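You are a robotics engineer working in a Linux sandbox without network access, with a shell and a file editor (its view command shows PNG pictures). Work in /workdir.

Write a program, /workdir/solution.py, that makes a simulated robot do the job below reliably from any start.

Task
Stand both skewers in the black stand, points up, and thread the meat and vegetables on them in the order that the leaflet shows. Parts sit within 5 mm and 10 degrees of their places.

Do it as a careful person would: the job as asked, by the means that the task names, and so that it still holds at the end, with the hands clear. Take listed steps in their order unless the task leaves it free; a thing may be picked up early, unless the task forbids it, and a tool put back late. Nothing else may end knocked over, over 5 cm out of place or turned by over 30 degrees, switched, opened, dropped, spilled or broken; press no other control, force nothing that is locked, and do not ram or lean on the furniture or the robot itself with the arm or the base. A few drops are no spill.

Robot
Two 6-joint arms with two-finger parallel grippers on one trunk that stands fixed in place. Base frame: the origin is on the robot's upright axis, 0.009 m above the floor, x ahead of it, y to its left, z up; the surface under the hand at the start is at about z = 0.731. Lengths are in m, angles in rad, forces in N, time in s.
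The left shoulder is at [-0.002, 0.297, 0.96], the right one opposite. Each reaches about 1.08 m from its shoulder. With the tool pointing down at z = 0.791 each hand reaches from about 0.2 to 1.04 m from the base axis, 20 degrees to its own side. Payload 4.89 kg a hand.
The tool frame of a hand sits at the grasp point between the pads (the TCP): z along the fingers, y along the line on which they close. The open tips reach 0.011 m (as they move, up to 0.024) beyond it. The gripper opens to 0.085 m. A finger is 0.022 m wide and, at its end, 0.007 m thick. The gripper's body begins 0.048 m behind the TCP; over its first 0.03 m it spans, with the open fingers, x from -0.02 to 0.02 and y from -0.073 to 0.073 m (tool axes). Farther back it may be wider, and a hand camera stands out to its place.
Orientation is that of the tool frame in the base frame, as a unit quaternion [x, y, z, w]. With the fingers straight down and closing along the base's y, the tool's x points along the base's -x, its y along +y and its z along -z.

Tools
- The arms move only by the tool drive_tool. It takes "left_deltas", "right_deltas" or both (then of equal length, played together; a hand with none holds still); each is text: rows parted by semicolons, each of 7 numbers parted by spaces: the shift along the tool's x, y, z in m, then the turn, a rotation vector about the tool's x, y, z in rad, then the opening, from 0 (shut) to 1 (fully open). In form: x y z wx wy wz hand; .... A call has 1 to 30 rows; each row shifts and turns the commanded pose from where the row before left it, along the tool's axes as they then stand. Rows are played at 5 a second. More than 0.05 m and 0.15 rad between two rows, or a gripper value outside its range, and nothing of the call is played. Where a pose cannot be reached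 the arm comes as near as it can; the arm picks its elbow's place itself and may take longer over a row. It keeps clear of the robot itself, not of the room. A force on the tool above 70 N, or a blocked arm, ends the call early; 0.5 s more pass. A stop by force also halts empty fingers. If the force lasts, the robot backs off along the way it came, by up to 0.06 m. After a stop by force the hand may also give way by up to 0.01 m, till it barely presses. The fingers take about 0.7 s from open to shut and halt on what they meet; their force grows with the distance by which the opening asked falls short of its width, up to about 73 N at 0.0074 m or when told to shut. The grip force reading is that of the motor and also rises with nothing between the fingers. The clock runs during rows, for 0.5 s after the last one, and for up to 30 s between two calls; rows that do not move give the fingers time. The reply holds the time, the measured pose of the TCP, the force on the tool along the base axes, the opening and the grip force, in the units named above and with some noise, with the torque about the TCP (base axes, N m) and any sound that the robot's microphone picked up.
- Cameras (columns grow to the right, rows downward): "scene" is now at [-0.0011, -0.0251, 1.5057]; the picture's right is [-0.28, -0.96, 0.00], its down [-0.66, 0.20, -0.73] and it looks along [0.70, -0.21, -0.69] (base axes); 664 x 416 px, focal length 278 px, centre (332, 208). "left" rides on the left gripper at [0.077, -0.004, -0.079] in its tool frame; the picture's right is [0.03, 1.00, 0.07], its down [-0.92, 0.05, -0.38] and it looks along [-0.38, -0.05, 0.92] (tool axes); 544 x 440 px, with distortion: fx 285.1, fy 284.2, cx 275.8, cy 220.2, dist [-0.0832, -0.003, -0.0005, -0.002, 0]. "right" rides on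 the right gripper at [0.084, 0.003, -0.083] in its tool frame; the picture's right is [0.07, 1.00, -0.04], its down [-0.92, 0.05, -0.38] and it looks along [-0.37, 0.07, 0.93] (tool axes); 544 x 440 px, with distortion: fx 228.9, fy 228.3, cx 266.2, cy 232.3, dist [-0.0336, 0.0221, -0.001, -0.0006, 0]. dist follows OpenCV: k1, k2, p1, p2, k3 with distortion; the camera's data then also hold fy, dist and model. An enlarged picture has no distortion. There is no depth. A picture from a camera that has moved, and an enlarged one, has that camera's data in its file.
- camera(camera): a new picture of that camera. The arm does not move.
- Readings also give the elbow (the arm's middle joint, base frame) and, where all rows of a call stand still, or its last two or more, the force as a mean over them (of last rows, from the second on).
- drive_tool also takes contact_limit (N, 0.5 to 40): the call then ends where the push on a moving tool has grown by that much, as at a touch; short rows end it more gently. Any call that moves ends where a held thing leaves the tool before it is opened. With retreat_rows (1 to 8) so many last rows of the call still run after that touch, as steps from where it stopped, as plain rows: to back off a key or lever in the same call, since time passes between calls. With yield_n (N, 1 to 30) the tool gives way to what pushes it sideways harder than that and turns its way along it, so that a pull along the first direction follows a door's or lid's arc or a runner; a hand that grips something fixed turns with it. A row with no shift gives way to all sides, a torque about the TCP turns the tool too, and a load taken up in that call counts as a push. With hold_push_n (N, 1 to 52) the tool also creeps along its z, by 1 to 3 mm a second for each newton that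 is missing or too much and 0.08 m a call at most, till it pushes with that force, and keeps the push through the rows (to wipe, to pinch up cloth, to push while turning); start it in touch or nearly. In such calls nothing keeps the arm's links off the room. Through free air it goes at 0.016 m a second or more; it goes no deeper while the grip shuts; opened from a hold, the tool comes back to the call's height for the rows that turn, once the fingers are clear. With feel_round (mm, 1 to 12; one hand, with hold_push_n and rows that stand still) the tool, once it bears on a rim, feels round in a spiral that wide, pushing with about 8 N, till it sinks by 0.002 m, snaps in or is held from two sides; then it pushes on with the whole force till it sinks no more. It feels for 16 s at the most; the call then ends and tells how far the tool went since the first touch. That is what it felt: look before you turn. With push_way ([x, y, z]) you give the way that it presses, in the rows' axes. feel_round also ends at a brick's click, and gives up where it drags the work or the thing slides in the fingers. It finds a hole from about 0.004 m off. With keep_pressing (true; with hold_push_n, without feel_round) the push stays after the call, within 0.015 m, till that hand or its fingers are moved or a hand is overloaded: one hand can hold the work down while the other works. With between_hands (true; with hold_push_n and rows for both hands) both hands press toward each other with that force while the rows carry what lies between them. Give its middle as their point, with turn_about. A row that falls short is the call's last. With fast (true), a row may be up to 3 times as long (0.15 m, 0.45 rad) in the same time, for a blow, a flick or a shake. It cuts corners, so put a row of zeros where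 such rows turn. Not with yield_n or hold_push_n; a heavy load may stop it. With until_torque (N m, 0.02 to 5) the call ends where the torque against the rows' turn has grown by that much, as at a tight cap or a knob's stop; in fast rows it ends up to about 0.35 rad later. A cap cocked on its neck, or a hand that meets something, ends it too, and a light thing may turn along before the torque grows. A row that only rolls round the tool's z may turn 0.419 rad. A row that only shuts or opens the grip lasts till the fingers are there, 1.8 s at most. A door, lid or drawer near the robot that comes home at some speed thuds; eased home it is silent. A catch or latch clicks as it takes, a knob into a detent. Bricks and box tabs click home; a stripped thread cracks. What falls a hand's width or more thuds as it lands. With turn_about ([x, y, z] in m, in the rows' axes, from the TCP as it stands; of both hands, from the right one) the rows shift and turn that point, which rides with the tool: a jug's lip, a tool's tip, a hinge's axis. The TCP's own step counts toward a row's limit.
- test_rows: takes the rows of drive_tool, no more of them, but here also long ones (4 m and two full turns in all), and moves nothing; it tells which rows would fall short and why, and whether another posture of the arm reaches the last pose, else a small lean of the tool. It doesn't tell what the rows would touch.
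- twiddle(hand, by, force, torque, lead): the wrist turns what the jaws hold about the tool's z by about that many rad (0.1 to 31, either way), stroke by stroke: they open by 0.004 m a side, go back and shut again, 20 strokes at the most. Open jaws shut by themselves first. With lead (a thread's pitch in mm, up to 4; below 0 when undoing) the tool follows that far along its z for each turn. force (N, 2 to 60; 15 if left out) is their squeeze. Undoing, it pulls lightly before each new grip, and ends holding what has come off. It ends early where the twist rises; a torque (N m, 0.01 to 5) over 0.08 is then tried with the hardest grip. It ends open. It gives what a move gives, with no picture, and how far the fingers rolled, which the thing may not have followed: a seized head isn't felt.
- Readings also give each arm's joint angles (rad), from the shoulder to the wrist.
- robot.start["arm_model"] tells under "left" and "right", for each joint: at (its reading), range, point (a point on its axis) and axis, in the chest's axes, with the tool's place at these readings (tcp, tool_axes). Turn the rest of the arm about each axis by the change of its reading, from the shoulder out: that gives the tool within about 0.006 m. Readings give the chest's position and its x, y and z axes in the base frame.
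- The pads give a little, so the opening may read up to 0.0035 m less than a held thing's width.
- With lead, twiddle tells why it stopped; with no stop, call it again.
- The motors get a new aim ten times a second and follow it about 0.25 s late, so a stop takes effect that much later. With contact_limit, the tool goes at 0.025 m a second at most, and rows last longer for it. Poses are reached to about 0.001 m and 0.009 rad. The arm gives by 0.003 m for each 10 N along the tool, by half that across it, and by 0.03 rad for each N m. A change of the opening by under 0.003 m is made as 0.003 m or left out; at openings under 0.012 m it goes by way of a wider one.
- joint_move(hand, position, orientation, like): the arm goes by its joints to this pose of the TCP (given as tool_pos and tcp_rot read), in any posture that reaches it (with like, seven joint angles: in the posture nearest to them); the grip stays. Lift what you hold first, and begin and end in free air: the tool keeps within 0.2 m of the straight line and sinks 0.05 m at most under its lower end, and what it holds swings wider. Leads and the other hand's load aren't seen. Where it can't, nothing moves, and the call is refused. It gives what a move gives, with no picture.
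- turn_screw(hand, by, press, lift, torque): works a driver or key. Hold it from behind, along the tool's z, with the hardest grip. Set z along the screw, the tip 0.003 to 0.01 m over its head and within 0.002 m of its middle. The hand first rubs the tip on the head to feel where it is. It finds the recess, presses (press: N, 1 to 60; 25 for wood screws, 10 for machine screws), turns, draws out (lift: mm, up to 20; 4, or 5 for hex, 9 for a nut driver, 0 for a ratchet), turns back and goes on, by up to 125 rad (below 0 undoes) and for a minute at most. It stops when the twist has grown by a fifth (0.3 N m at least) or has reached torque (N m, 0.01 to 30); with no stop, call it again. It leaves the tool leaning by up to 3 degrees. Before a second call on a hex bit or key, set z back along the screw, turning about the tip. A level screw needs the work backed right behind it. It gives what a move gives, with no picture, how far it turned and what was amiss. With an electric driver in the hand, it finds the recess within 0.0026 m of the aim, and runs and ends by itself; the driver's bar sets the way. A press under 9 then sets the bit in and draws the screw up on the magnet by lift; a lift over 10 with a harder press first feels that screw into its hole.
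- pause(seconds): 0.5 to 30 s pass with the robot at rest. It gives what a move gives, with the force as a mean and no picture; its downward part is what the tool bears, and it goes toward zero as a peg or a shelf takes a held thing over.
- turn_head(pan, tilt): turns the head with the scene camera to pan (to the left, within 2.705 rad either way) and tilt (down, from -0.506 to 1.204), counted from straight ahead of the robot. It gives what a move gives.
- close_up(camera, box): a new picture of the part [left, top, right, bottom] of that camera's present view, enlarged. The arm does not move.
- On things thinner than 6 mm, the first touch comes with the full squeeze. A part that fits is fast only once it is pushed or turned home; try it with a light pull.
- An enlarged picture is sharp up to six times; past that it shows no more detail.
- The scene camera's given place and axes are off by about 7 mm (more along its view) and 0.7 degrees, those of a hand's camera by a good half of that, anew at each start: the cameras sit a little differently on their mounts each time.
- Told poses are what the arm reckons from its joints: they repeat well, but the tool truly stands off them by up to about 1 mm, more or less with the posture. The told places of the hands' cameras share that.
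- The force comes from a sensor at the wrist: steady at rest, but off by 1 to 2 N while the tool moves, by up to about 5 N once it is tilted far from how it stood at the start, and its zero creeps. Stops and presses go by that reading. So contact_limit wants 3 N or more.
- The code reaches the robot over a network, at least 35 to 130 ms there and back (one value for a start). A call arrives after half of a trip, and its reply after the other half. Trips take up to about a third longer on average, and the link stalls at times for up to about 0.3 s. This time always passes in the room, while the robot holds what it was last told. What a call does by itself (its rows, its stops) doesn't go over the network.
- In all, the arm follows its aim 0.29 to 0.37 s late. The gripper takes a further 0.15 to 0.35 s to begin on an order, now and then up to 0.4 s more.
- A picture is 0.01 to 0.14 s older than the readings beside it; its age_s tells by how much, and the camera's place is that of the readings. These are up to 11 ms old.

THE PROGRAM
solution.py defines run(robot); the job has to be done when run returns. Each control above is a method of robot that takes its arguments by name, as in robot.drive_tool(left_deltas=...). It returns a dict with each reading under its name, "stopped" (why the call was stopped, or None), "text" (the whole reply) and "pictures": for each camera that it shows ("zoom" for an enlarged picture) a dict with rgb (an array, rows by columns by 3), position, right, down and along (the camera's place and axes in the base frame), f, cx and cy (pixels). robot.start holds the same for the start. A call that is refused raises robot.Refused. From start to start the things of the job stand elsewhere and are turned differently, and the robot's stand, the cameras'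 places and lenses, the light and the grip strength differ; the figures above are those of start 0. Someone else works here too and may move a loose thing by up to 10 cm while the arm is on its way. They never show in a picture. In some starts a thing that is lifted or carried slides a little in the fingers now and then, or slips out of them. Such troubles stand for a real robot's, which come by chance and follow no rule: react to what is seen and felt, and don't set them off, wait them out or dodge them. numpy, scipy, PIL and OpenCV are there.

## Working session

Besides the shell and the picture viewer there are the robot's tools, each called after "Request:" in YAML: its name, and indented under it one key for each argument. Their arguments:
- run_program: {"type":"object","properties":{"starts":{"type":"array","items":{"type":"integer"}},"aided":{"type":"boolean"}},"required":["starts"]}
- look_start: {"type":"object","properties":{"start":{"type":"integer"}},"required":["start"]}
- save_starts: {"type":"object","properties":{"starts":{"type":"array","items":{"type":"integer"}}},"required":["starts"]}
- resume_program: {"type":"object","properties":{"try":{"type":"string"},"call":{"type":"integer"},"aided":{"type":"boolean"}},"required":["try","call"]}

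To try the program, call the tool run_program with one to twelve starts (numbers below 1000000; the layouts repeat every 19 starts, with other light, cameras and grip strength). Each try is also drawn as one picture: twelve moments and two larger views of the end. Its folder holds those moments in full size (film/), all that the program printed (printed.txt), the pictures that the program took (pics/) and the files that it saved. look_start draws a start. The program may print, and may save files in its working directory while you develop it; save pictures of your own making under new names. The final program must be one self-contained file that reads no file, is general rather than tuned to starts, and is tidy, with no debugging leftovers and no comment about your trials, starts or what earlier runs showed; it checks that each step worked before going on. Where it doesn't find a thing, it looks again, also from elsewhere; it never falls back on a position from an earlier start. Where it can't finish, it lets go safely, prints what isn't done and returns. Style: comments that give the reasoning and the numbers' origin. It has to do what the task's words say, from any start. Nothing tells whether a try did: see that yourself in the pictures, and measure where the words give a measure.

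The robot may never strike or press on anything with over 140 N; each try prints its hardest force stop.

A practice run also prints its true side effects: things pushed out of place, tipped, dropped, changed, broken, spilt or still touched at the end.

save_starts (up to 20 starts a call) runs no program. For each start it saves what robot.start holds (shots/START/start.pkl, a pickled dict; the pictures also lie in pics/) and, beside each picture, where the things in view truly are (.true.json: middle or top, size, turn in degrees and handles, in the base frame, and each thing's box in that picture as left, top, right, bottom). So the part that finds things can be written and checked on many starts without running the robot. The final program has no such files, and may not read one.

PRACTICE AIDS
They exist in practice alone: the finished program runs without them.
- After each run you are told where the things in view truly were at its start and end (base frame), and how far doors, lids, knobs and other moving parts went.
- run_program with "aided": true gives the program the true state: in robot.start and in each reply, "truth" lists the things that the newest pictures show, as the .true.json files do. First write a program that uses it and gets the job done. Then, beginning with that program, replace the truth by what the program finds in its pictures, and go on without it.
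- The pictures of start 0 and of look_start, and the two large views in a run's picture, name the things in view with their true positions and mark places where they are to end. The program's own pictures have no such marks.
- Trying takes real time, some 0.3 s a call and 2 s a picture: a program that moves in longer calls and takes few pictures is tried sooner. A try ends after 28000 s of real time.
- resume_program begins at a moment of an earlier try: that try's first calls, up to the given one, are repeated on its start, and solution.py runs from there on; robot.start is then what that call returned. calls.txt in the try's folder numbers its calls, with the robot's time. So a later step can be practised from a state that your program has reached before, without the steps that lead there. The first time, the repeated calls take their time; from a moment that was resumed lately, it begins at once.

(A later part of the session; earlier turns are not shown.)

```bash
cd /workdir && cat dev/parts/30_calib.py dev/parts/40_fit.py dev/parts/50_find.py
```

```text
# ---------------------------------------------------------------- setting the cameras right

def matched_features(views):
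    """For each pair of views, the pixels at which both show the same detail."""
    sift = cv2.SIFT_create(1200, contrastThreshold=0.03, enable_precise_upscale=True)
    found = []
    for view in views:
        grey = cv2.normalize(cv2.cvtColor(view.rgb, cv2.COLOR_RGB2GRAY), None, 0, 255, cv2.NORM_MINMAX)
        keys, descriptors = sift.detectAndCompute(grey, None)
        if len(keys) > 20:
            found.append((view, np.array([key.pt for key in keys]), descriptors))
    pairs = []
    for (a, in_a, of_a), (b, in_b, of_b) in itertools.combinations(found, 2):
        links = np.array([(best.queryIdx, best.trainIdx) for best, other in cv2.BFMatcher().knnMatch(of_a, of_b, 2)
                          if best.distance < 0.8 * other.distance], int).reshape(-1, 2)
        if len(links) < 10 or np.linalg.norm(a.pose.p - b.pose.p) < 0.1:
            continue
        in_a, in_b = in_a[links[:, 0]], in_b[links[:, 1]]
        points, gaps = crossing(a, in_a, b, in_b)
        # Even as told, the cameras' rays meet within 30 mm, and they meet beyond the fingers.
        sound = (gaps < 0.03) & (a.pose.inverse()(points)[:, 2] > 0.2) & (b.pose.inverse()(points)[:, 2] > 0.2)
        if sound.sum() >= 10:
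            pairs.append((a, in_a[sound], b, in_b[sound]))
    return pairs


def crossing(a, in_a, b, in_b):
    """Where the rays of two views pass each other, and by how much they miss."""
    ray_a, ray_b, base = a.rays(in_a), b.rays(in_b), b.pose.p - a.pose.p
    normal = np.cross(ray_a, ray_b)
    along = (np.cross(base, ray_b) * normal).sum(-1) / ((normal ** 2).sum(-1) + 1e-12)
    return a.pose.p + along[..., None] * ray_a, np.abs(unit(normal) @ base)


def correct_cameras(views, pairs):
    """Shift and turn each camera on its mount so that the matched rays meet.

    The unknowns are six for each camera, and three for each view, since the tool stands
    off its told place. They are small, so the misses are linear in them.
    """
    cameras = list(dict.fromkeys(view.camera for view in views))
    doubt = np.concatenate([([7 * MM] * 3 + [0.7 * DEG] * 3) * len(cameras), [0.4 * MM] * 3 * len(views)])
    slopes, misses = [], []
    for a, in_a, b, in_b in pairs:
        ray_a, ray_b, base = a.rays(in_a), b.rays(in_b), b.pose.p - a.pose.p
        normal, lever_a, lever_b = np.cross(ray_a, ray_b), np.cross(ray_b, base), np.cross(base, ray_a)
        pixel = np.hypot(np.linalg.norm(lever_a, axis=1) / a.f, np.linalg.norm(lever_b, axis=1) / b.f)
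        slope = np.zeros((len(normal), len(doubt)))
        for view, by_shift, by_turn in ((a, -normal, np.cross(ray_a, lever_a)), (b, normal, np.cross(ray_b, lever_b))):
            own, shared = 6 * len(cameras) + 3 * views.index(view), 6 * cameras.index(view.camera)
            slope[:, shared:shared + 6] += np.hstack([by_shift @ view.pose.m, by_turn @ view.pose.m])
            slope[:, own:own + 3] = by_shift
        slopes.append(slope / pixel[:, None] * doubt)
        misses.append(normal @ base / pixel)
    slopes, misses = np.vstack(slopes), np.concatenate(misses)
    errors = np.zeros(len(doubt))
    for tolerance in np.geomspace(10, 0.4, 25):  # pixels; wrong matches fade out as it shrinks
        weighted = slopes.T / (1 + ((misses + slopes @ errors) / tolerance) ** 2) ** 2
        errors = np.linalg.solve(weighted @ slopes + np.eye(len(doubt)), -weighted @ misses)
    for camera, error in zip(cameras, (errors * doubt)[:6 * len(cameras)].reshape(-1, 6)):
        camera.error = camera.error @ Pose(error[:3], rot(error[3:]))
# ---------------------------------------------------------------- fitting shapes to pictures

def sample(image, pixels):
    """The image's values at a two-dimensional array of pixels."""
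    pixels = np.asarray(pixels, np.float32)
    return cv2.remap(image, pixels[..., 0], pixels[..., 1], cv2.INTER_LINEAR, borderMode=cv2.BORDER_REPLICATE)


def outline(view, points, count):
    """Evenly spread points on the outline of a convex body, and its outward normals in the picture."""
    pixels = view.pixels(points)
    hull = cv2.convexHull(pixels.astype(np.float32), returnPoints=False)[:, 0]
    hull = np.append(hull, hull[0])
    sides = np.diff(pixels[hull], axis=0)
    run = np.append(0, np.cumsum(np.linalg.norm(sides, axis=1)))
    where = np.interp(np.linspace(0, run[-1], count, endpoint=False), run, np.arange(len(hull)))
    side, part = where.astype(int), (where % 1)[:, None]
    return (1 - part) * points[hull[side]] + part * points[hull[side + 1]], unit(sides[side, ::-1] * [1, -1])


def edges_near(view, image, points, normals, reach):
    """How far out from each point the image falls most steeply, and by how much within 2 pixels."""
    scale, pixels = view.scale(points.mean(0)), view.pixels(points)
    half = max(int(2 * reach * scale), 4)
    offsets = np.arange(-half - 2, half + 3) / 2
    profiles = sample(image, pixels[:, None] + offsets[:, None] * normals[:, None])
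    falls = profiles[:, :-4] - profiles[:, 4:]
    best = np.argmax((falls * (1 - 0.5 * np.linspace(-1, 1, 2 * half + 1) ** 2))[:, 1:-1], axis=1) + 1
    before, peak, after = (falls[np.arange(len(best)), best + i] for i in (-1, 0, 1))
    fine = np.clip((after - before) / np.maximum(2 * (2 * peak - before - after), 1e-9), -1, 1)
    return (best + fine - half) / 2 / scale, np.maximum(peak, 0) * view.shows(pixels, 2)


def fit_outline(shape, pose, sights, free, reach):
    """Move a convex shape till its outline lies on the edges of the pictures.

    sights are pairs of a view and an image that is about 1 higher on the thing than around it;
    free tells which of the shifts and turns (base axes) may change; reach is how far off the
    pose may be. Gives the pose and the share of its outline in view that has an edge on it.
    """
    size = np.abs(shape).max()
    ways = np.diag([1, 1, 1] + [1 / size] * 3)[np.flatnonzero(free)]
    for span in [*np.geomspace(reach, 1.5 * MM, 6), 1.5 * MM]:
        slopes, gaps, trust, slack, shown = [], [], [], [], 0
        for view, image in sights:
            points, normals = outline(view, pose(shape), 72 if size < 0.05 else 160)
            shown += view.shows(view.pixels(points)).sum()
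            gap, fall = edges_near(view, image, points, normals, span)
            moved = points + MM * (ways[:, None, :3] + np.cross(ways[:, None, 3:], points - pose.p))
            scale = view.scale(pose.p)
            slopes.append(((view.pixels(moved) - view.pixels(points)) * normals).sum(-1).T / (scale * MM))
            gaps.append(gap)
            trust.append(np.clip((fall - 0.08) / 0.12, 0, 1))
            slack.append(np.full(len(gap), np.hypot(0.6 * MM, 0.6 / scale)))  # the food is a little lumpy
        slopes, gaps, trust, slack = map(np.concatenate, (slopes, gaps, trust, slack))
        step = np.zeros(len(ways))
        for tolerance in (span, span / 2, span / 3, span / 3):
            weighted = slopes.T * trust / (1 + ((gaps - slopes @ step) / tolerance) ** 2)
            step = np.linalg.solve(weighted @ slopes + 0.05 * np.eye(len(ways)), weighted @ gaps)
        move = step @ ways
        pose = Pose(pose.p + move[:3], rot(move[3:]) @ pose.m)
    return pose, float(trust @ np.exp(-0.5 * ((gaps - slopes @ step) / slack) ** 2)) / max(shown, 50)


def search_level(view, image, shape, z, turns, cell, count):
    """The likeliest poses of a convex shape at this height within reach, by the edges along its outline."""
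    grid = np.stack(np.meshgrid(*(np.arange(*span, cell) for span in WITHIN_REACH), z, indexing="ij"), -1)[:, :, 0]
    seen = view.shows(view.pixels(grid))
    if seen.sum() < 100:
        return []
    crop = np.ix_(seen.any(1), seen.any(0))
    grid, seen = grid[crop], seen[crop]
    middle = grid[seen].mean(0)
    flat = sample(cv2.GaussianBlur(image, (0, 0), 0.5 * cell * view.scale(middle)), view.pixels(grid))
    falls = -np.array(np.gradient(flat)) * seen
    pad = int(3 * np.abs(shape).max() / cell) + 2
    falls = np.pad(falls / (np.hypot(*falls) + 0.04), ((0, 0), (pad, pad), (pad, pad)))  # any clear edge counts 1
    scores = np.zeros((len(turns), *seen.shape), np.float32)
    for score, turn in zip(scores, turns):
        rim = view.on_level(view.pixels(outline(view, Pose(middle, turn)(shape), 32)[0]), z) - middle
        normals = unit(np.cross(np.roll(rim, -1, 0) - np.roll(rim, 1, 0), UP))
        normals = (normals * np.sign((normals * rim).sum()) / len(rim)).astype(np.float32)
        for (i, j), normal in zip(np.clip(np.rint(rim[:, :2] / cell).astype(int) + pad, 0, 2 * pad), normals):
            window = falls[:, i:i + seen.shape[0], j:j + seen.shape[1]]
            score += window[0] * normal[0] + window[1] * normal[1]
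    best = scores.max(0)
    peaks = np.argwhere((best == cv2.dilate(best, np.ones((9, 9)))) & (best > 0.25))
    peaks = sorted(map(tuple, peaks), key=lambda peak: -best[peak])[:count]
    return [Pose(grid[i, j], turns[scores[:, i, j].argmax()]) for i, j in peaks]


def spins(period, step):
    return [rot(UP * angle * DEG) for angle in np.arange(-period / 2, period / 2, step)]
# ---------------------------------------------------------------- finding the things

SLIDE, SLIDE_AND_SPIN = (1, 1, 0, 0, 0, 0), (1, 1, 0, 0, 0, 1)


def hue_and_saturation(rgb):
    chroma = rgb @ REDNESS + 1j * (rgb @ [0, 0.866, -0.866])
    return np.angle(chroma, deg=True), np.abs(chroma) / (rgb.sum(-1) + 0.05)


def find_plate(view, plate, z):
    """Poses that a flat thing may have, with x away from the robot, and how well each fits; the best first."""
    sight = view.sight(plate.tint)
    fits = [fit_outline(plate.shape, guess, [sight], SLIDE_AND_SPIN, 10 * MM)
            for guess in search_level(*sight, plate.shape, z, spins(180, 4), 5 * MM, 8)]
    return sorted(fits, key=lambda fit: -fit[1])


@dataclass(eq=False)
class Piece:
    kind: Kind
    pose: Pose
    score: float


def skin_match(view, kind, pose):
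    """1 if the colour just inside this outline is the kind's, falling to 0 outside its ranges."""
    rim = outline(view, pose(kind.shape), 48)[0] - pose.p
    colours = sample(view.colours, view.pixels(pose.p + 0.87 * rim[None]))[0]
    skin = np.median(colours[np.argsort(colours @ kind.tint)[24:]], 0)  # the other half may be a cut face
    outside = [(value - np.clip(value, *limits)) / width
               for value, limits, width in zip(hue_and_saturation(skin), (kind.hue, kind.saturation), (8, 0.05))]
    return float(np.exp(-np.sum(np.square(outside))))


def find_pieces(view, table):
    """Everything in this view that might be food."""
    found = []
    for kind in KINDS:
        sight, free = view.sight(kind.tint), SLIDE_AND_SPIN if kind.square else SLIDE
        z = table.z + LARGE_BOARD.top / 2 + kind.height / 2
        for guess in search_level(*sight, kind.shape, z, spins(90, 30 if kind.square else 90), 2.5 * MM, 14):
            guess.p = view.on_level(view.pixels(guess.p), table.ground(guess.p) + kind.height / 2)
            if skin_match(view, kind, guess) > 0.2:
                pose, fit = fit_outline(kind.shape, guess, [sight], free, 4 * MM)
                found.append(Piece(kind, pose, fit * skin_match(view, kind, pose)))
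    return found


def find_bore(view, kind, pose):
    """The way from a piece's middle to the mouth of its bore, and how clearly that shows (0 to 1)."""
    cell, line = 0.25 * MM, unit(view.pose.p - pose.p)
    plane = turn_onto(UP, line)[:, :2]
    steps = np.arange(-80, 81) * cell
    grid = np.stack(np.meshgrid(steps, steps), -1)
    mouth = kind.height / 2 - 1.5 * MM  # it shows where the rounded lip ends
    patch = sample(view.colours, view.pixels(pose.p + grid @ plane.T))
    radius = np.linalg.norm(grid, axis=-1)
    face = np.median(patch[radius < 11 * MM], 0)
    # The bore is darker than the face, or has another colour where one sees through it.
    odd = np.clip(np.max(face - patch, -1) / (0.4 * face.max()) + 2 * np.linalg.norm(unit(patch) - unit(face), axis=-1), 0, 1)
    near = radius[52:-52, 52:-52]
    disc, ring = near < 3.9 * MM, (near > 4.5 * MM) & (near < 7 * MM)
    response = cv2.filter2D(odd.astype(np.float32), -1, (disc / disc.sum() - ring / ring.sum()).astype(np.float32))
    response[radius > 0.95 * mouth] = 0
    peak = response > 0.9 * response.max()
    if not peak.any():
        return pose.axis, 0.0
    aside = plane @ grid[peak].mean(0) * (1 - mouth / np.linalg.norm(view.pose.p - pose.p))
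    return unit(aside + line * np.sqrt(mouth ** 2 - aside @ aside)), float(response.max())


def slide_to_handle(view, skewer, reach):
    """Slide a skewer along itself to where steel, brass and steel follow each other; and that contrast."""
    toward = view.pose.p - skewer.p
    surface = HANDLE[2] * unit(toward - (toward @ skewer.axis) * skewer.axis)
    slides, run = np.arange(-reach, reach, 0.25 * MM), np.arange(-16, 163) * MM + MM / 2
    pixels = view.pixels(skewer.p + surface + (slides[:, None] + run)[..., None] * skewer.axis)
    colours = sample(view.colours, pixels)
    brass = np.clip(colours @ YELLOWNESS / (colours.sum(-1) + 0.1) / 0.2, 0, 1) * view.shows(pixels)
    handle = brass[:, (run > 0) & (run < 16 * MM)].mean(1)  # the guard may hide its upper half
    tang = brass[:, run < 0].mean(1)
    shaft = brass[:, run > GUARD[1]].reshape(len(slides), -1, 16).mean(2).max(1)  # its yellowest 16 mm
    best = np.argmax(handle - tang - 0.3 * shaft)
    return skewer + slides[best] * skewer.axis, float(handle[best] - max(tang[best], shaft[best]))


def find_skewers(view, z):
    """Scores and rough poses of skewers that lie at this height: a bright line from a brass patch."""
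    hue, saturation = hue_and_saturation(view.colours)
    scale = view.scale(view.on_level(np.array(view.rgb.shape[1::-1]) / 2, z))
    brass = np.float32(np.minimum(saturation, 0.36) * ((hue > 24) & (hue < 65) & (view.colours[..., 0] > 0.4)))
    brass = cv2.GaussianBlur(brass, (0, 0), min(4 * MM * scale, 20))
    seeds = np.argwhere((brass == cv2.dilate(brass, np.ones((15, 15)))) & (brass > 0.15))
    ways = np.array([level(angle * DEG) for angle in range(360)])
    along, across = np.arange(28, 165, 4) * MM, np.arange(-12, 13) * MM
    offsets = ways[:, None, None] * along[:, None] + np.cross(UP, ways)[:, None, None] * across[:, None, None]
    blue = np.ascontiguousarray(view.colours[..., 2])  # steel outshines the wood most in blue
    found = []
    for seed in sorted(seeds, key=lambda seed: -brass[tuple(seed)])[:12]:
        handle = view.on_level(seed[::-1], z)
        fan = sample(blue, view.pixels(handle + offsets.reshape(360, -1, 3))).reshape(offsets.shape[:3])
        ridge = np.minimum(fan[:, 4:-4] - fan[:, :-8], fan[:, 4:-4] - fan[:, 8:])
        ridge = np.clip(ridge / 0.25, 0, 1).mean(-1) + 0.05 * ridge.mean(-1)
        way, line = np.unravel_index(ridge.argmax(), ridge.shape)
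        shoulder = handle + np.cross(UP, ways[way]) * across[line + 4] - ways[way] * HANDLE[1] / 2
        skewer, contrast = slide_to_handle(view, Pose(shoulder, turn_onto(UP, ways[way])), 20 * MM)
        if ridge.max() > 0.4 and contrast > 0.3:
            found.append((float(ridge.max()) * contrast, skewer))
    return found


def close_sight(view, kind, place):
    """As View.sight, but with the onion's rings, glints and other gaps under 5 mm filled in."""
    size = 2 * int(2.5 * MM * view.scale(place)) + 1
    disc = cv2.getStructuringElement(cv2.MORPH_ELLIPSE, (size, size))
    return view, cv2.morphologyEx(view.sight(kind.tint)[1], cv2.MORPH_CLOSE, disc)


def measure_piece(views, kind, near):
    """A piece's whole pose from close views: its place from the outlines, its axis from the bore."""
    sights = [close_sight(view, kind, near) for view in views]

    def best_fit(place, turns, free, reach):
        return max((fit_outline(kind.shape, Pose(place, turn), sights, free, reach) for turn in turns),
                   key=lambda fit: fit[1])

    faces = spins(90, 30 if kind.square else 90)
    pose, fit = best_fit(near, faces, (1, 1, 1, 0, 0, kind.square), 8 * MM)
    for _ in range(2):
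        bores = [way * clear for way, clear in (find_bore(view, kind, pose) for view in views) if clear > 0.4]
        if not bores:  # no bore from above: it lies on its side
            lying = [spin @ rot(LEFT * np.pi / 2) for spin in spins(180, 22.5)]
            pose, fit = best_fit(pose.p, lying, (1, 1, 1, 0, 0, 1), 6 * MM)
            break
        lean = turn_onto(UP, np.sum(bores, 0))
        pose, fit = best_fit(pose.p, [lean @ face for face in faces], (1, 1, 1, 0, 0, kind.square), 3 * MM)
    return Piece(kind, pose, fit * skin_match(views[0], kind, pose))


def skewer_plane(view, skewer, reach, length):
    """The normal of the plane through the camera and a skewer, and how clearly the skewer shows.

    The brass handle gives its place. The shaft gives only its direction, as the glint on it is off its middle.
    """
    aside, cell = unit(np.cross(skewer.axis, view.pose.p - skewer.p)), 0.25 * MM
    across = np.arange(-reach - 11 * MM, reach + 11 * MM, cell)

    def strip(run):
        return sample(view.colours, view.pixels(skewer(run[:, None] * UP)[:, None] + across[:, None] * aside))

    grip = np.arange(3, 18) * MM
    colours = cv2.GaussianBlur(strip(grip), (11, 1), 2)
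    brass = np.clip(1 - 3 * colours[..., 2] / (colours.sum(-1) + 1e-3), 0, 1).mean(0)  # it has hardly any blue
    inner, outer = (int(edge / cell) for edge in (HANDLE[2] - MM, HANDLE[2] + MM))
    contrast = np.minimum(*(np.roll(brass, way * inner) - np.roll(brass, way * outer) for way in (-1, 1)))

    run = np.arange(SHAFT[0] + 12 * MM, length, 2 * MM)
    light = cv2.GaussianBlur(strip(run)[..., 2], (21, 1), MM / cell)
    rises = [light - np.roll(light, shift, axis=1) for shift in (-14, 14)]
    ridge = np.maximum(np.maximum(np.minimum(*rises), -np.maximum(*rises)), 0)
    ridge /= ridge + 0.2
    lines = np.array(list(itertools.product(np.flatnonzero(np.abs(across) < reach), repeat=2)))
    share = (run - grip.mean()) / (length - grip.mean())
    columns = np.rint(lines[:, :1] * (1 - share) + lines[:, 1:] * share).astype(int)
    about = np.arange(-6, 7)
    scores = ridge[np.arange(len(run)), columns].mean(1) + contrast[lines[:, :1] + about].max(1)
    first, last = across[lines[scores > 0.985 * scores.max()]].mean(0)
    near = lines[scores.argmax(), 0] + about
    middle = across[near[contrast[near].argmax()]]
    low = skewer(grip.mean() * UP) + middle * aside
    high = skewer(length * UP) + (middle + last - first) * aside
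    log('  plane', view.camera.name, middle / MM, (first - middle) / MM, (last - first) / MM, contrast[near].max(), scores.max())  #dbg
    return unit(np.cross(low - view.pose.p, high - view.pose.p)), float(scores.max())


def skewer_in_planes(skewer, points, normals):
    """The skewer, moved onto the line in which two planes meet."""
    normals = np.array(normals)
    axis = unit(np.cross(*normals))
    shift = np.linalg.lstsq(normals, ((np.array(points) - skewer.p) * normals).sum(1), rcond=None)[0]
    return Pose(skewer.p + shift, turn_onto(skewer.axis, axis * np.sign(axis @ skewer.axis)) @ skewer.m)
```

```bash
cd /workdir && cat dev/parts/60_table.py dev/parts/70_plan.py; cat dev/wrap.py dev/build.py dev/kp.py dev/mt.py
```

```text
# ---------------------------------------------------------------- what is on the table

@dataclass(eq=False)
class Block:
    """An upright prism under this pose: a rectangle with the half sizes core, grown by a radius."""
    pose: Pose
    radius: float
    core: tuple = (0, 0)

    def beside(self, points):
        beyond = np.abs(self.pose.inverse()(points)[..., :2]) - self.core
        return np.linalg.norm(np.maximum(beyond, 0), axis=-1) - self.radius


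def hand_balls(opening):
    """Rows of x, y, z (tool axes) and radius of balls that cover the gripper and its camera."""
    half = opening / 2 / MM
    tip = 24 - 57 + np.sqrt(57 ** 2 - (half - 5) ** 2)  # the fingers swing on 57 mm links
    finger = [(x, half + 3.5, tip - back, 3.5) for x in (-9, 0, 9) for back in (2, 10, 19, 28, 37)]
    finger += [(0, half + 5, tip - 28, 11), (0, half + 10, tip - 48, 15), (0, 54, -60, 20), (0, 22, -62, 21)]
    body = [(0, 0, -z, 42) for z in (100, 135, 170, 205)] + [(80, 0, -98, 27), (-42, 0, -100, 24)]
    return MM * np.vstack([finger, np.multiply(finger, [1, -1, 1, 1]), body])


class Table:
    """Where the things were last seen, and how far the job has come."""
    LEAFLET_LEAN, LEAFLET_TOP = 30 * DEG, 0.27

    def __init__(self):
        self.z = 0.731  # as the task gives it, until it is measured
        self.plates = {}
        self.leaflet_feet = (WITHIN_REACH[1], [WITHIN_REACH[0][1]] * 2)  # x as a function of y
        self.skewers = []  # those that still lie
        self.pieces = []   # every guess, so one place may be listed as several kinds
        self.stacks = {}   # for each socket that holds a skewer, the pieces on it

    def socket(self, side):
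        return self.plates[STAND](SOCKETS[side])

    def seat(self, side):
        """Where the next piece comes to rest."""
        return self.socket(side) + UP * (GUARD[1] + sum(kind.height for kind in self.stacks[side]))

    def plate_blocks(self):
        return [Block(pose + UP * plate.top, plate.corner, plate.core) for plate, pose in self.plates.items()]

    def ground(self, place):
        return max([self.z] + [block.pose.p[2] for block in self.plate_blocks() if block.beside(place) < 0])

    def settled(self, piece):
        """A measured piece made to lie exactly on its surface, which is known better than it was seen."""
        kind, pose = piece.kind, piece.pose
        if angle_between(pose.axis, UP) < 9 * DEG:  # on a board's edge a piece leans by twice that or more
            pose = Pose(pose.p, turn_onto(pose.axis, UP) @ pose.m)
        foot = pose(kind.shape)[:, 2].min()
        drop = min((foot - self.ground(pose.p + kind.radius * level(angle)) for angle in np.arange(8) * np.pi / 4), key=abs)
        return Piece(kind, pose + -drop * UP if abs(drop) < 7 * MM else pose, piece.score)

    def before_leaflets(self, points):
        x, y, z = np.moveaxis(points, -1, 0)
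        return (np.interp(y, *self.leaflet_feet) - x) * np.cos(self.LEAFLET_LEAN) + (z - self.z) * np.sin(self.LEAFLET_LEAN)

    def trace_leaflets(self, pairs):
        """Find the leaflets' lower edge from the details of their print that two views share."""
        found = [points[gaps < 1.5 * MM] for points, gaps in itertools.starmap(crossing, pairs)]
        x, y, z = np.vstack(found).T
        feet = x - (z - self.z) * np.tan(self.LEAFLET_LEAN)
        printed = (z > self.z + 0.05) & (z < self.z + self.LEAFLET_TOP) & (feet < WITHIN_REACH[0][1] + 0.1)
        stations = np.arange(*WITHIN_REACH[1], 0.01)
        line = []
        for station in stations:
            gaps = np.where(printed, np.abs(y - station), np.inf)
            nearest = np.argsort(gaps)[:40]
            line.append(np.median(feet[nearest]) if gaps[nearest[10]] < 0.1 else WITHIN_REACH[0][1] + 0.1)
        self.leaflet_feet = (stations, line)

    def in_sight(self, view, place):
        """Whether a place on the table is in this view, with no food on a skewer in front of it."""
        if not view.shows(view.pixels(place), 0.02 * view.scale(place)):
            return False
        for side in self.stacks:
            column = view.pixels(np.linspace(self.socket(side), self.seat(side), 20))
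            if np.linalg.norm(column - view.pixels(place), axis=1).min() < 0.032 * view.scale(self.seat(side)):
                return False
        return True

    def note_plates(self, view, plates):
        """Take each plate's best fit that lies on the open table; the large board comes before the small."""
        for plate in plates:
            self.plates.pop(plate, None)
        for plate in plates:
            for pose, fit in find_plate(view, plate, self.z):
                if fit > 0.3 and self.ground(pose.p) == self.z and self.before_leaflets(pose.p) > 0.03:
                    self.plates[plate] = pose
                    break

    def note_loose_things(self, views):
        """What these views cannot show is remembered."""
        self.skewers = []
        if len(self.stacks) < len(SOCKETS):
            found = [guess for view in views for guess in find_skewers(view, self.z + SKEWER_ON_REST)
                     if self.in_sight(view, guess[1].p)]
            for score, skewer in sorted(found, key=lambda guess: -guess[0]):
                if self.before_leaflets(at_height(skewer.p, self.z)) > 0 and all(apart(skewer.p, other.p) > 0.025 for other in self.skewers):
                    log('skewer seen', score, skewer.p, skewer.axis)  #dbg
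                    self.skewers.append(skewer)
        self.pieces = [piece for piece in self.pieces if not any(self.in_sight(view, piece.pose.p) for view in views)]
        self.pieces += [piece for view in views for piece in find_pieces(view, self)
                        if piece.score > 0.25 and self.in_sight(view, piece.pose.p) and self.before_leaflets(piece.pose.p) > 0.015]

    def blocks(self, but=None):
        """All that the hand has to keep off, but for the piece, skewer or socket that it works on."""
        blocks = self.plate_blocks() + [Block(Pose(self.z * UP), np.inf)]
        if REST in self.plates:  # its two bars
            blocks += [Block(self.plates[REST] @ Pose(MM * np.array([0, y, 31])), 6 * MM, (45 * MM, 0)) for y in (-73, 73)]
        for side in range(len(SOCKETS)):
            blocks.append(Block(Pose(self.socket(side)), 12 * MM))
            if side in self.stacks and side != but:
                blocks += [Block(Pose(self.seat(side)), AUBERGINE.radius + 2 * MM),
                           Block(Pose(self.socket(side) + UP * SHAFT[1]), SHAFT[2] + 4 * MM)]
        for skewer in self.skewers:
            if not (isinstance(but, Pose) and apart(skewer.p, but.p) < 0.025):
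                blocks += [Block(Pose(skewer(UP * (low + high) / 2) + UP * radius, rot(UP * bearing(skewer.axis))),
                                 MM, ((high - low) / 2, radius)) for low, high, radius in (TANG, HANDLE, GUARD, SHAFT)]
        for piece in self.pieces:
            if piece.score > 0.42 and not (isinstance(but, Piece) and apart(piece.pose.p, but.pose.p) < 0.022):
                blocks.append(Block(Pose(piece.pose.p + UP * (piece.kind.height / 2 + 2 * MM)), piece.kind.radius + MM))
        return blocks

    def room(self, arm, pose, opening, blocks):
        """The least gap around the hand and the wrist. Heights are known better, so gaps above count fourfold."""
        balls = hand_balls(opening)
        points = np.vstack([pose(balls[:, :3]), arm.posture(pose)[1]])
        radii = np.append(balls[:, 3], [0.062] * 4)
        gaps = [np.maximum(self.before_leaflets(points), points[:, 2] - self.z - self.LEAFLET_TOP) - radii]
        for block in blocks:
            above = points[:, 2] - block.pose.p[2]
            direct = np.hypot(np.maximum(block.beside(points), 0), np.maximum(above, 0))
            gaps.append(np.maximum(direct - radii, 4 * (above - radii)))
        return np.min(gaps)
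# ---------------------------------------------------------------- choosing how to hold things

# At this tilt a skewer passes in front of the hand's camera, and the wrist stays 40 mm over the table.
FOOD_TILT = 49 * DEG
PAD_CORNER = MM * np.array([-9, 0, 21])  # 2.5 mm inside the pads' lowest corner at that tilt
PAD_MIDDLE = MM * np.array([-3, 0, 15])  # a shaft through here runs across the whole pad
SHAFT_GRIP = GUARD[1] + 24 * MM          # the pads just clear the guard
TRAVEL = 0.34                            # over the table: the skewers' points, a held piece, and 0.05 of sinking
ROOMY = 8 * MM


@dataclass(eq=False)
class Visit:
    """A pose of the hand among the things, reached straight down from a gate above them."""
    arm: Arm
    pose: Pose
    gate: Pose
    opening: float
    cost: float


def cheapest(visits):
    return min(filter(None, visits), key=lambda visit: visit.cost, default=None)


def visit(table, arm, pose, opening, blocks, cost=0.0, height=TRAVEL):
    """The visit to this pose, dearer where it is tight or far; None if it cannot be made."""
    if not arm.posture(pose):
        return None
    room = table.room(arm, pose, opening, blocks)
    if room < 1.5 * MM:
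        return None
    inward = unit(at_height(arm.base - pose.p, 0))
    for drawn_in in (0, 0.04):
        gate = Pose(at_height(pose.p, table.z + height) + drawn_in * inward, pose.m)
        # The pose has to stay in reach when a last look shifts it a little.
        spare = [Pose(pose.p - 5 * MM * inward, rot(UP * turn * DEG) @ pose.m) for turn in (-2, 2)]
        if arm.reaches(gate, pose, *spare):
            slant = [Pose(p, pose.m) for p in np.linspace(pose.p, gate.p, 5)] if drawn_in else []
            if all(arm.posture(step) and table.room(arm, step, opening, blocks) > 1.5 * MM for step in slant):
                stretch = max(0.9 - arm.posture(gate)[0][3], 0)
                return Visit(arm, pose, gate, opening, cost + max(ROOMY - room, 0) / MM + 5 * stretch + 50 * drawn_in)
    return None


def width_between_pads(piece, axes):
    shape = piece.kind.shape
    return piece.kind.girth + np.ptp(piece.pose(shape) @ axes[:, 1]) - np.ptp(shape[:, 0])


def holds_on_piece(table, arm, piece, tilts=(FOOD_TILT,)):
    """Visits that put the pads on a piece's sides, the hand at these tilts against its bore."""
    kind, blocks = piece.kind, table.blocks(but=piece)
    for flip, tilt, degrees in itertools.product((0, np.pi), tilts, range(0, 360, 10)):
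        frame = piece.pose @ Pose(np.zeros(3), rot(AHEAD * flip))
        axes = frame.m @ hand_axes(degrees * DEG, tilt)
        if axes[2, 2] > -0.6 or abs(axes[2, 1]) > 0.45:
            continue
        # A square piece taken across its corners may turn and come loose.
        askew = abs((degrees + 45) % 90 - 45) / 4 * kind.square + 12 * abs(axes[2, 1])
        sideways = 1.5 * (1 - unit(piece.pose.p - arm.base) @ axes[:, 2])
        for higher, play in itertools.product((0, 4 * MM, 9 * MM), (14 * MM, 8 * MM)):
            pose = pose_with(axes, PAD_CORNER, frame(UP * (5 * MM + higher - kind.height / 2)))
            cost = askew + sideways + 20 * higher / kind.height + (14 * MM - play) / (4 * MM)
            found = visit(table, arm, pose, width_between_pads(piece, axes) + play, blocks, cost)
            yield found
            if not arm.posture(pose) or found and found.cost < cost + 1.5:
                break


def upright_grip(tool, piece):
    """A piece's pose in the tool's frame, its z taken as the end of the bore that is nearer the camera."""
    grip = tool.inverse() @ piece
    return grip if grip.axis[2] < 0 else Pose(grip.p, grip.m @ rot(AHEAD * np.pi))


def way_onto_skewer(table, arm, side, kind, grip):
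    """The visit that sets a held piece on its seat; grip is the piece's pose in the tool's frame."""
    blocks, normal = table.blocks(but=side), bearing(table.plates[STAND].m[:, 0])
    tilted = rot(-UP * bearing(grip.m[2])) @ grip.m.T
    return cheapest(visit(table, arm, pose_with(rot(UP * (normal + degrees * DEG)) @ tilted, grip.p,
                                                table.seat(side) + UP * kind.height / 2),
                          kind.girth + 14 * MM, blocks, abs(degrees) / 15) for degrees in range(-80, 81, 5))


def hold_on_skewer(table, arm, skewer):
    """The visit that takes a lying skewer by its shaft, the fingers slanting toward the handle.

    At 45 degrees to the shaft, the hand is as steep when the skewer stands as when it lies.
    """
    axes = hand_axes(bearing(-skewer.axis), 45 * DEG - np.arcsin(skewer.axis[2]) / 2)
    return visit(table, arm, pose_with(axes, PAD_MIDDLE, skewer(UP * SHAFT_GRIP)), 24 * MM, table.blocks(but=skewer))


def way_into_socket(table, arm, side, grip):
    """The visit that seats a held skewer. The hand comes from the side, so the head sees the other way across."""
    blocks = table.blocks(but=side)
    tilted = rot(-UP * bearing(grip.m[2])) @ grip.m.T
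    return cheapest(visit(table, arm, pose_with(rot(UP * (bearing(table.socket(side)) - arm.side * degrees * DEG)) @ tilted,
                                                grip.p, table.socket(side)),
                          34 * MM, blocks, abs(degrees - 80) / 10, TRAVEL + 0.06) for degrees in range(35, 100, 5))
# ======== dev wrapper
import pickle, time, traceback
np.set_printoptions(precision=3, suppress=True, linewidth=200)
_S = dict(t=0, truth=[], kept=[])
def _fmt(v):
    if isinstance(v, (float, np.floating)): return '%.3g' % v
    if isinstance(v, np.ndarray): return str(v.round(1 if np.abs(v).max() > 1.5 else 3))
    if isinstance(v, (list, tuple)): return '(' + ' '.join(map(_fmt, v)) + ')'
    return str(v)
def log(*a, truth=None):
    s = ''
    if truth:
        c = [t for t in _S['truth'] if truth[0] in t['name']]
        if c:
            t = min(c, key=lambda t: np.linalg.norm(truth[1] - t['centre'])); s = '| err %s tilt %s' % (((truth[1] - t['centre']) / MM).round(1), t.get('tilt'))
    print('%6.1f' % _S['t'], *map(_fmt, a), s)
def _plain(v):
    if isinstance(v, View): return dict(_='view', rgb=cv2.imencode('.png', v.rgb)[1], p=v.pose.p, m=v.pose.m, f=v.f, c=v.centre, cam=v.camera.name, truth=getattr(v, 'truth', None))
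    if isinstance(v, Pose): return dict(_='pose', p=v.p.copy(), m=v.m.copy())
    if isinstance(v, Piece): return dict(_='piece', kind=v.kind.name, pose=_plain(v.pose), score=v.score)
    if isinstance(v, Table): return dict(_='table', z=v.z, plates=[_plain(v.plates.get(p)) for p in (STAND, REST, LARGE_BOARD, SMALL_BOARD)], feet=v.leaflet_feet, skewers=_plain(v.skewers), pieces=_plain(v.pieces), stacks={k: len(s) for k, s in v.stacks.items()})
    if isinstance(v, (list, tuple)): return [_plain(x) for x in v]
    return v
def keep(tag, **k): _S['kept'].append(dict(tag=tag, t=_S['t'], **{n: _plain(v) for n, v in k.items()}))
_init = View.__init__
def _init2(self, *a): _init(self, *a); self.truth = _S['truth']
View.__init__ = _init2
_run = run
def run(robot):
    class Spy:
        start = robot.start; Refused = robot.Refused
        def __getattr__(s, name):
            def call(**k):
                r = getattr(robot, name)(**k)
                _S['t'] = r.get('time_s', _S['t'])
                if name in ('close_up', 'camera'): _S['truth'] = r.get('truth') or []
                extra = [l[:130] for l in r['text'].split('\n') if l and not l.startswith(('left', 'right', 'chest', 'head', 'time')) and 'changed by as much' not in l]
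                if extra and name != 'close_up': log('   >', name, *extra)
                return r
            return call
    t0 = time.time()
    try: _run(Spy())
    except Exception: print(traceback.format_exc()[-700:])
    log('end; real', time.time() - t0, 'cpu', time.process_time())
    pickle.dump(_S['kept'], open('kept.pkl', 'wb'))
import glob,sys
src='\n\n'.join(open(f).read() for f in sorted(glob.glob('/workdir/dev/parts/*.py')))
open('/workdir/dev/main.py','w').write(src+'\n\ndef log(*a,**k): pass\ndef keep(*a,**k): pass\n')
if 'final' in sys.argv: open('/workdir/solution.py','w').write(''.join(l for l in src.splitlines(True) if '#dbg' not in l))
if 'dev' in sys.argv: open('/workdir/solution.py','w').write(src+'\n\n'+open('/workdir/dev/wrap.py').read())
from off import *
def back(v):
    if isinstance(v,list): return [back(x) for x in v]
    if not isinstance(v,dict) or '_' not in v: return v
    k=v['_']
    if k=='pose': return Pose(v['p'],v['m'])
    if k=='piece': return Piece(KN[v['kind']],back(v['pose']),v['score'])
    if k=='view':
        m=v['m']; w=View(Cam(v['cam']),dict(rgb=cv2.imdecode(v['rgb'],1),position=v['p'],right=m[:,0],down=m[:,1],along=m[:,2],f=v['f'],cx=v['c'][0]+.5,cy=v['c'][1]+.5)); w.truth=v['truth']; return w
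    if k=='table':
        t=Table(); t.z=v['z']; t.plates={p:back(x) for p,x in zip((STAND,REST,LARGE_BOARD,SMALL_BOARD),v['plates']) if x}; t.leaflet_feet=v['feet']; t.skewers=back(v['skewers']); t.pieces=back(v['pieces']); t.stacks={s:list(RECIPES[s][:n]) for s,n in v['stacks'].items()}; return t
KN={k.name:k for k in KINDS}
class R(dict):
    def __getattr__(s,k): s[k]=back(s[k]); return s[k]
def kept(pat,tag=None):
    for d in sorted(glob.glob('/workdir/runs/'+pat+'/kept.pkl')):
        for r in pickle.load(open(d,'rb')):
            if tag is None or r['tag'] in tag.split(): yield R(r,run=d.split('/')[-2])
import cv2,sys,glob,numpy as np,os
def montage(ims,out='/workdir/tmp/a.png',cols=3,w=480,labels=None):
    cells=[]
    for k,im in enumerate(ims):
        lab=labels[k] if labels else None
        if isinstance(im,str): lab=lab or os.path.basename(im)[:-4]; im=cv2.imread(im)
        if im.ndim==2: im=cv2.cvtColor(im,cv2.COLOR_GRAY2BGR)
        im=cv2.resize(im,(w,int(w*im.shape[0]/im.shape[1])),interpolation=cv2.INTER_AREA if im.shape[1]>w else cv2.INTER_CUBIC)
        if lab: cv2.putText(im,lab,(3,13),0,0.42,(0,0,0),3);cv2.putText(im,lab,(3,13),0,0.42,(0,255,255),1)
        cells.append(im)
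    H=max(c.shape[0] for c in cells); rows=-(-len(cells)//cols)
    o=np.zeros((rows*H,cols*w,3),np.uint8)
    for k,c in enumerate(cells): o[k//cols*H:k//cols*H+c.shape[0],k%cols*w:k%cols*w+w]=c
    if os.path.exists(out): os.remove(out)
    cv2.imwrite(out,o)
if __name__=='__main__':
    montage(sys.argv[3:],cols=int(sys.argv[1]),w=int(sys.argv[2]))
```

```bash
cd /workdir && cat solution.py | tail -80; ls runs | tail -30
```

```text
import sys; sys.path.insert(0,'/workdir/dev')
from main import *
def run(robot):
    c=Cook(robot); out=open('o.txt','w')
    for a in c.arms: c.park(a)
    T=robot.camera(camera='scene')['truth']
    for t in T:
        K=next((k for k in (TOMATO,KOFTE,PEPPER) if k.name in t['name']),None)
        if not K or t['tilt']>3: continue
        X=np.array(t['centre']); a=c.arms[int(X[1]>-0.1)]; hd=bearing(X-a.base)-a.side*12*DEG
        if K.square: hd=min((t['yaw']*DEG+k*np.pi/2 for k in range(-4,5)),key=lambda x:abs(x-hd))
        P=pose_with(hand_axes(hd,FOOD_TILT),PAD_CORNER,X+UP*(0.005-K.height/2))
        if not a.reaches(P,P+0.3*UP): continue
        a.swing(P+0.3*UP); a.jaws(K.girth+.014); a.move(P+0.03*UP); a.move(P,step=.01,rest=1)
        print(K.name,file=out)
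        for i in range(10):
            d=0.2-(K is PEPPER)*0.8-np.random.rand()*0.4; s=''; rest=(0,4)[i%2]
            while d>-5:
                a.opening=K.girth+d*MM; st=a.drive(a.aim,rest=rest); f=a.squeeze
                s+=' %.1f:%.1f/%.1f%s'%(d,(a.width-K.girth)/MM,f,'!' if st else '')
                if f>=2:
                    a.drive(a.aim,rest=4); s+=' then %.1f'%a.squeeze
                a.opening=K.girth+0.009; a.drive(a.aim,rest=1)
                if f>=2: break
                d-=0.4
            print(' ',s,file=out,flush=True)
        c.park(a)
011_start5
011_start8
012_start1
012_start11
012_start16
012_start18
012_start3
012_start4
012_start5
012_start8
013_start6
014_start10
014_start12
014_start13
014_start14
014_start15
014_start17
014_start28
014_start6
014_start7
015_start0
016_start0
017_start0
018_start0
019_start0
020_start0
021_start0
022_start0
022_start1
022_start3
```

```bash
cd /workdir && grep -h -B1 -A1 '!' runs/022_start*/o.txt | cut -c1-200; echo; grep -hE '/[1-9][0-9]\.' runs/022_start*/o.txt | cut -c1-200; echo; head -35 runs/022_start0/o.txt | cut -c1-150; cat runs/017_start0/printed.txt | head -150 | cut -c1-220
```

```text
   -0.1:0.4/0.7 -0.5:0.0/2.0 then 2.0
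   -0.1:0.8/0.0 -0.5:0.0/1.3 -0.9:0.4/1.0 -1.3:2.7/1.7! -1.7:-1.2/3.8 then 4.0
   -0.1:0.0/0.5 -0.5:0.0/0.4 -0.9:-0.4/2.8 then 2.5
--
   -0.0:0.6/1.5 -0.4:0.2/2.9 then 2.4
   0.2:0.6/1.9 -0.2:0.6/1.0 -0.6:-0.6/0.1! -1.0:-0.6/0.0 -1.4:-1.4/1.0 -1.8:-1.0/0.1 -2.2:-1.8/1.4 -2.6:-1.8/3.1 then 3.3
   -0.0:-0.2/0.0 -0.4:-0.2/0.0 -0.8:-1.0/0.3 -1.2:-1.0/0.2 -1.6:-1.0/0.3 -2.0:-1.4/1.5 -2.4:-1.8/3.2 then 2.8


tomato
   0.2:0.6/0.0 -0.2:-0.2/2.0 then 1.6
   -0.0:0.2/1.4 -0.4:0.2/1.2 -0.8:-0.2/3.4 then 3.2
   0.0:-0.2/2.4 then 2.1
   -0.1:0.2/1.0 -0.5:0.2/0.7 -0.9:-0.2/2.6 then 3.3
   -0.1:-0.2/1.9 -0.5:0.2/1.0 -0.9:-0.2/3.6 then 3.3
   0.2:0.6/0.1 -0.2:-0.2/2.5 then 2.1
   -0.1:0.2/1.6 -0.5:0.2/0.1 -0.9:-0.2/3.2 then 3.0
   -0.1:-0.2/1.9 -0.5:0.2/1.5 -0.9:-0.2/3.2 then 3.3
   -0.0:0.6/0.0 -0.4:-0.2/2.1 then 1.9
   -0.2:0.2/0.9 -0.6:-0.2/3.7 then 3.9
kofte
   0.1:0.8/0.0 -0.3:0.4/1.6 -0.7:0.4/0.9 -1.1:0.0/3.3 then 2.9
   0.2:0.4/0.1 -0.2:0.4/0.0 -0.6:0.0/1.5 -1.0:0.0/3.7 then 3.5
   -0.1:0.4/0.1 -0.5:0.4/0.3 -0.9:0.0/2.6 then 2.6
   0.0:0.8/0.1 -0.4:0.4/2.2 then 1.7
   0.0:0.4/1.4 -0.4:0.4/1.0 -0.8:0.0/2.6 then 2.0
   0.1:0.4/0.0 -0.3:0.0/1.4 -0.7:0.4/1.1 -1.1:0.0/2.9 then 3.4
   0.2:0.4/0.2 -0.2:0.4/0.1 -0.6:0.0/1.6 -1.0:0.0/4.3 then 3.8
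   -0.1:0.4/0.7 -0.5:0.0/2.0 then 2.0
   -0.1:0.8/0.0 -0.5:0.0/1.3 -0.9:0.4/1.0 -1.3:2.7/1.7! -1.7:-1.2/3.8 then 4.0
   -0.1:0.0/0.5 -0.5:0.0/0.4 -0.9:-0.4/2.8 then 2.5
tomato
   0.1:0.6/0.6 -0.3:0.2/3.0 then 2.9
   -0.1:0.6/2.1 then 1.8
   0.0:0.6/1.5 -0.4:0.2/3.0 then 3.4
   -0.1:0.2/2.3 then 2.5
   -0.1:0.6/1.7 -0.5:0.2/3.4 then 3.5
   -0.2:0.2/1.9 -0.6:-0.2/3.9 then 4.2
   -0.1:0.2/2.4 then 2.9
   0.0:0.6/1.8 -0.4:0.2/3.0 then 3.4
   -0.0:0.2/2.4 then 2.6
   -0.1:0.6/1.6 -0.5:0.2/3.4 then 4.2
   6.5 stand 0.698 
  43.8 refused 3 it found no way there; nothing moved 
  91.8 stand 0.938 
  91.8 ready 0.766 [ 0.874 -0.188  0.731] 157 ([-0.7 -0.9 -3.5] [-1.2  2.4  4.8] [ 0.7 -1.6 -5.4]) | err [-0.3 -0.1 -0. ] tilt 0
  91.8 stand 0.916 
  91.8 skewer seen 0.908 [ 0.751 -0.091  0.758] [-0.017 -1.     0.   ] 
  91.8 skewer seen 0.731 [ 0.705 -0.086  0.758] [-0.225 -0.974  0.   ] 
 106.5   plane right -0.25 -0.0625 0.922 0.168 0.936 
 106.5   plane right -0.25 0.231 0.583 0.427 1.17 
 106.5 skewer (0.936 1.17) 0.97 [-0.23  -0.973 -0.008] | err [ 0.4  0.7 -0.5] tilt 90
 111.9 shut 0 0.0047 69.8 [-0.9 -0.4  0.5] 
 122.8 stand by right 0.459 [-0.1  1.8  0. ] 
 122.8 stand by scene 0.916 [ 0.5 -1.9  0. ] 
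 122.8   plane scene -1 0.23 2.39 0.409 0.905 
 122.8 held 0.905 [0.283 1.104 0.014] [-0.003 -0.012  1.   ] | err [ 0.6  1.3 -0.7] tilt 0
 128.3 inserted -1.25 [-1.  -0.5  0.7] 
 135.9 stand 0.908 
 135.9 skewer seen 0.924 [ 0.751 -0.091  0.758] [-0.017 -1.     0.   ] 
 147.0   plane right 1 -0.359 0.147 0.252 0.992 
 147.0   plane right 1 0 0.25 0.311 1.05 
 147.0 skewer (0.992 1.05) 0.946 [-0.02  -1.     0.001] | err [ 0.8  1.7 -0.1] tilt 90
 152.6 shut 0 0.0047 70.2 [-1.   0.1  1.1] 
 163.2 stand by right 0.69 [0.2 1.7 0. ] 
 163.2 stand by scene 0.914 [ 0.2 -1.8  0. ] 
 163.2   plane scene -0.25 0.82 -0.688 0.397 0.939 
 163.2 held 0.939 [-0.155  0.259 -0.   ] [0.001 0.002 1.   ] | err [1.  1.  0.1] tilt 0
 168.5 inserted -0.344 [-0.6 -0.6  0.6] 
 176.9 stand 0.889 
 188.8 inspect onion 0.919 0.957 [ 0.021 -0.017  1.   ] | err [0.6 0.2 0.7] tilt 0
 192.0 last look right 0.176 5 0.97 [ 0.253 -0.507  0.   ] | err [ 0.8 -0.3 -0. ] tilt 0
 198.2 pinch -0.3 -0.408 0 
 201.8 pinch -1.2 -0.808 3 
 213.6 stand by right 0.682 [-0.023  0.532  0.   ] 
 216.6 in hand 0.942 [ 0.233 -0.233  0.   ] 2.4 | err [ 0.5  0.  -0.4] tilt 0
 229.8 seated [-0.656 -0.186 -0.201] [-1.1  0.4  1. ] 2.7 
 237.6 stand 0.859 
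 249.1 inspect aubergine 0.927 0.698 [ 0.011 -0.083  0.996] | err [-0.   1.1  0.6] tilt 0
 252.6 last look right 0.136 5 0.913 [ 0.328 -1.114  0.   ] | err [ 0.3 -0.  -0. ] tilt 0
 259.3 pinch -0.3 0.21 0.5 
 263.0 pinch -1.2 -0.19 2.4 
 266.6 pinch -2.1 -0.49 7.8 
 270.4 refused 3 it found no way there; nothing moved 
 279.9 stand by right 0.644 [0.39  1.005 0.   ] 
 282.9 in hand 0.75 [-0.064 -1.105  0.   ] 8.2 | err [ 0.5 -0.2  0.8] tilt 0
 296.6 seated [-0.419  0.338  0.191] [-0.7  0.   1.5] 7.7 
 304.4 stand 0.833 
 313.1 inspect lamb 0.844 0.807 [0.03  0.01  0.999] | err [-0.3  0.2  1. ] tilt 0
 316.6 last look right 0.735 -29.7 0.845 [0.17  0.132 0.   ] | err [-0.2  0.3 -0. ] tilt 0
 323.1 pinch -0.3 0.1 0.2 
 326.6 pinch -1.2 -0.2 2.3 
 330.2    > drive_tool stopped in row 5 (right hand): the held thing left the tool; the commanded pose is now the measured one 
 330.2 pinch -2.1 6.4 1.4 
 333.9 pinch -3 -0.6 9.4 
 340.2 stand by right 0.607 [0.279 0.594 0.   ] 
 343.2 in hand 0.744 [ 0.597 -0.911  0.   ] 9.3 | err [ 0.7 -0.1  0.1] tilt 0
 356.8 seated [-0.501  0.265  0.435] [-1.5  0.3  1. ] 9.3 
 364.3 stand 0.828 
 375.6 inspect kofte 0.879 0.841 [ 0.003 -0.02   1.   ] | err [-0.6  1.4  0.3] tilt 0
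 379.0 last look right 0.179 35 0.827 [ 0.17  -0.255  0.   ] | err [-0.4  1.2 -0. ] tilt 0
 385.5 pinch -0.3 0.406 1.3 
 388.9    > drive_tool stopped in row 5 (right hand): the held thing left the tool; the commanded pose is now the measured one 
 388.9 pinch -1.2 1.91 0.1 
 392.6 pinch -2.1 -1.59 3.3 
 404.5 stand by right 0.629 [0.687 0.632 0.   ] 
 409.0 in hand 0.711 [ 1.5 -0.9  0. ] 3.1 | err [ 1.6 -0.3 -0. ] tilt 0
 422.1 seated [-0.144 -0.51  -0.108] [-1.2  0.4  1.2] 3.7 
 429.7 stand 0.831 
 438.6 inspect pepper 0.714 0.714 [ 0.035 -0.036  0.999] | err [0.9 1.2 0.4] tilt 0
 442.4 last look right 5.22 77.2 0.787 [ 0.152 -0.283  0.   ] | err [ 1.1  1.  -0. ] tilt 0
 448.7 pinch -0.3 -0.24 0.1 
 452.6 pinch -1.2 -1.04 0.9 
 456.2 pinch -2.1 -1.44 2.6 
 459.9 pinch -3 -1.84 3.9 
 463.6 refused 3 it found no way there; nothing moved 
 470.6 stand by right 0.526 [0.29  0.408 0.   ] 
 473.6 in hand 0.877 [ 0.036 -0.204  0.   ] 3.6 | err [ 0.8 -0.4 -0.3] tilt 0
 485.8 seated [ 0.358  0.345 -0.286] [-0.7 -0.1  1. ] 3.8 
 493.3 stand 0.827 
 504.4 inspect aubergine 0.929 0.786 [-0.026  0.003  1.   ] | err [ 0.5 -0.2 -0.6] tilt 0
 507.8 last look right 0.123 -5 0.925 [ 0.005 -0.09   0.   ] | err [ 0.6 -0.3 -0. ] tilt 0
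 514.1 pinch -0.3 -0.19 0.5 
 517.6 pinch -1.2 -0.19 3.1 
 529.5 stand by right 0.552 [0.473 0.505 0.   ] 
 532.4 in hand 0.752 [-0.639 -0.326  0.   ] 3.2 | err [0.1 0.3 0.5] tilt 0
 544.2 seated [-0.975 -0.638 -0.324] [-1.   0.4  1.8] 3.5 
 551.6 stand 0.833 
 560.1 inspect lamb 0.788 0.826 [-0.011 -0.019  1.   ] | err [0.8 0.9 0.9] tilt 0
 563.6 last look right 0.231 18.9 0.808 [ 0.266 -0.21   0.   ] | err [ 1.   0.7 -0. ] tilt 0
 570.1 pinch -0.3 0.1 1.7 
 573.6    > drive_tool stopped in row 5 (right hand): the held thing left the tool; the commanded pose is now the measured one 
 573.6 pinch -1.2 0.1 4.2 
 579.7 stand by right 0.474 [0.034 0.585 0.   ] 
 582.7 in hand 0.678 [-0.059 -0.456  0.   ] 3.9 | err [0.8 0.1 0.1] tilt 0
 594.5 seated [-0.773 -0.237 -0.274] [-1.   0.1  1.2] 3.5 
 602.2 stand 0.829 
 610.7 inspect kofte 0.63 0.848 [-0.036 -0.486  0.873] | err [0.3 0.6 0.5] tilt 30
 615.1 last look right 10.3 -15.2 0.698 [0.427 0.51  0.   ] | err [ 0.8  1.1 -0.7] tilt 30
 621.4 pinch -0.3 0.4 1.3 
 625.1    > drive_tool stopped in row 5 (right hand): the held thing left the tool; the commanded pose is now the measured one 
 625.1 pinch -1.2 0.8 0.1 
 628.9 pinch -2.1 -1.6 1.7 
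 632.4    > drive_tool stopped in row 5 (right hand): the held thing left the tool; the commanded pose is now the measured one 
 632.4 pinch -3 -0.4 0 
 635.9    > drive_tool stopped in row 5 (right hand): the held thing left the tool; the commanded pose is now the measured one 
 635.9 pinch -3.9 -3.1 2.6 
 639.6    > drive_tool stopped in row 5 (right hand): the held thing left the tool; the commanded pose is now the measured one 
 639.6 pinch -4.8 1.2 1.8 
 643.2 pinch -5.7 -4.3 7.3 
 650.4 stand by right 0.596 [0.936 0.808 0.   ] 
 653.2 in hand 0.591 [ 3.8 -1.6  0. ] 7 | err [ 2.1 -1.  -0.2] tilt 1
 664.1 seated [ 0.344 -0.823 -0.89 ] [-1.2  0.1  2. ] 6.7 
 671.8 stand 0.832 
 682.5 inspect tomato 0.933 0.972 [-0.016 -0.008  1.   ] | err [0.2 0.5 1.4] tilt 0
 685.8 last look right 0.237 5 0.945 [0.275 0.063 0.   ] | err [ 0.4  0.6 -0. ] tilt 0
 693.0 pinch -0.3 0.297 3.7 
 705.3 stand by right 0.512 [0.524 0.61  0.   ] 
 709.1 in hand 0.67 [ 0.145 -0.487  0.   ] 3 | err [ 0.8 -0.2 -0.8] tilt 0
 720.4 seated [ 0.236 -0.482 -0.198] [-1.  -0.4  1.1] 3.2 
 728.7 stand 0.835 
 739.7 inspect tomato 0.915 0.967 [-0.017 -0.006  1.   ] | err [0.  0.5 1.5] tilt 0
 743.0 last look right 0.172 -5 0.944 [ 0.079 -0.391  0.   ] | err [ 0.1  0.1 -0. ] tilt 0
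 749.4 pinch -0.3 0.297 1.8 
 753.1    > drive_tool stopped in row 5 (right hand): the held thing left the tool; the commanded pose is now the measured one 
 753.1 pinch -1.2 -1.3 0.1 
 756.8 pinch -2.1 -2.1 0 
 760.9 pinch -3 -2.8 1.1 
 764.7 pinch -3.9 -3.2 3.3 
 776.8 stand by right 0.603 [1.106 0.742 0.   ] 
 779.8 in hand 0.722 [ 0.684 -0.362  0.   ] 2.6 | err [0.9 0.1 0.1] tilt 0
 790.3 seated [-0.213 -0.236 -0.026] [-0.9 -0.7  1.6] 3.2 
 797.5 stand 0.835 
 797.5 end; real 688 cpu 23.6 
```

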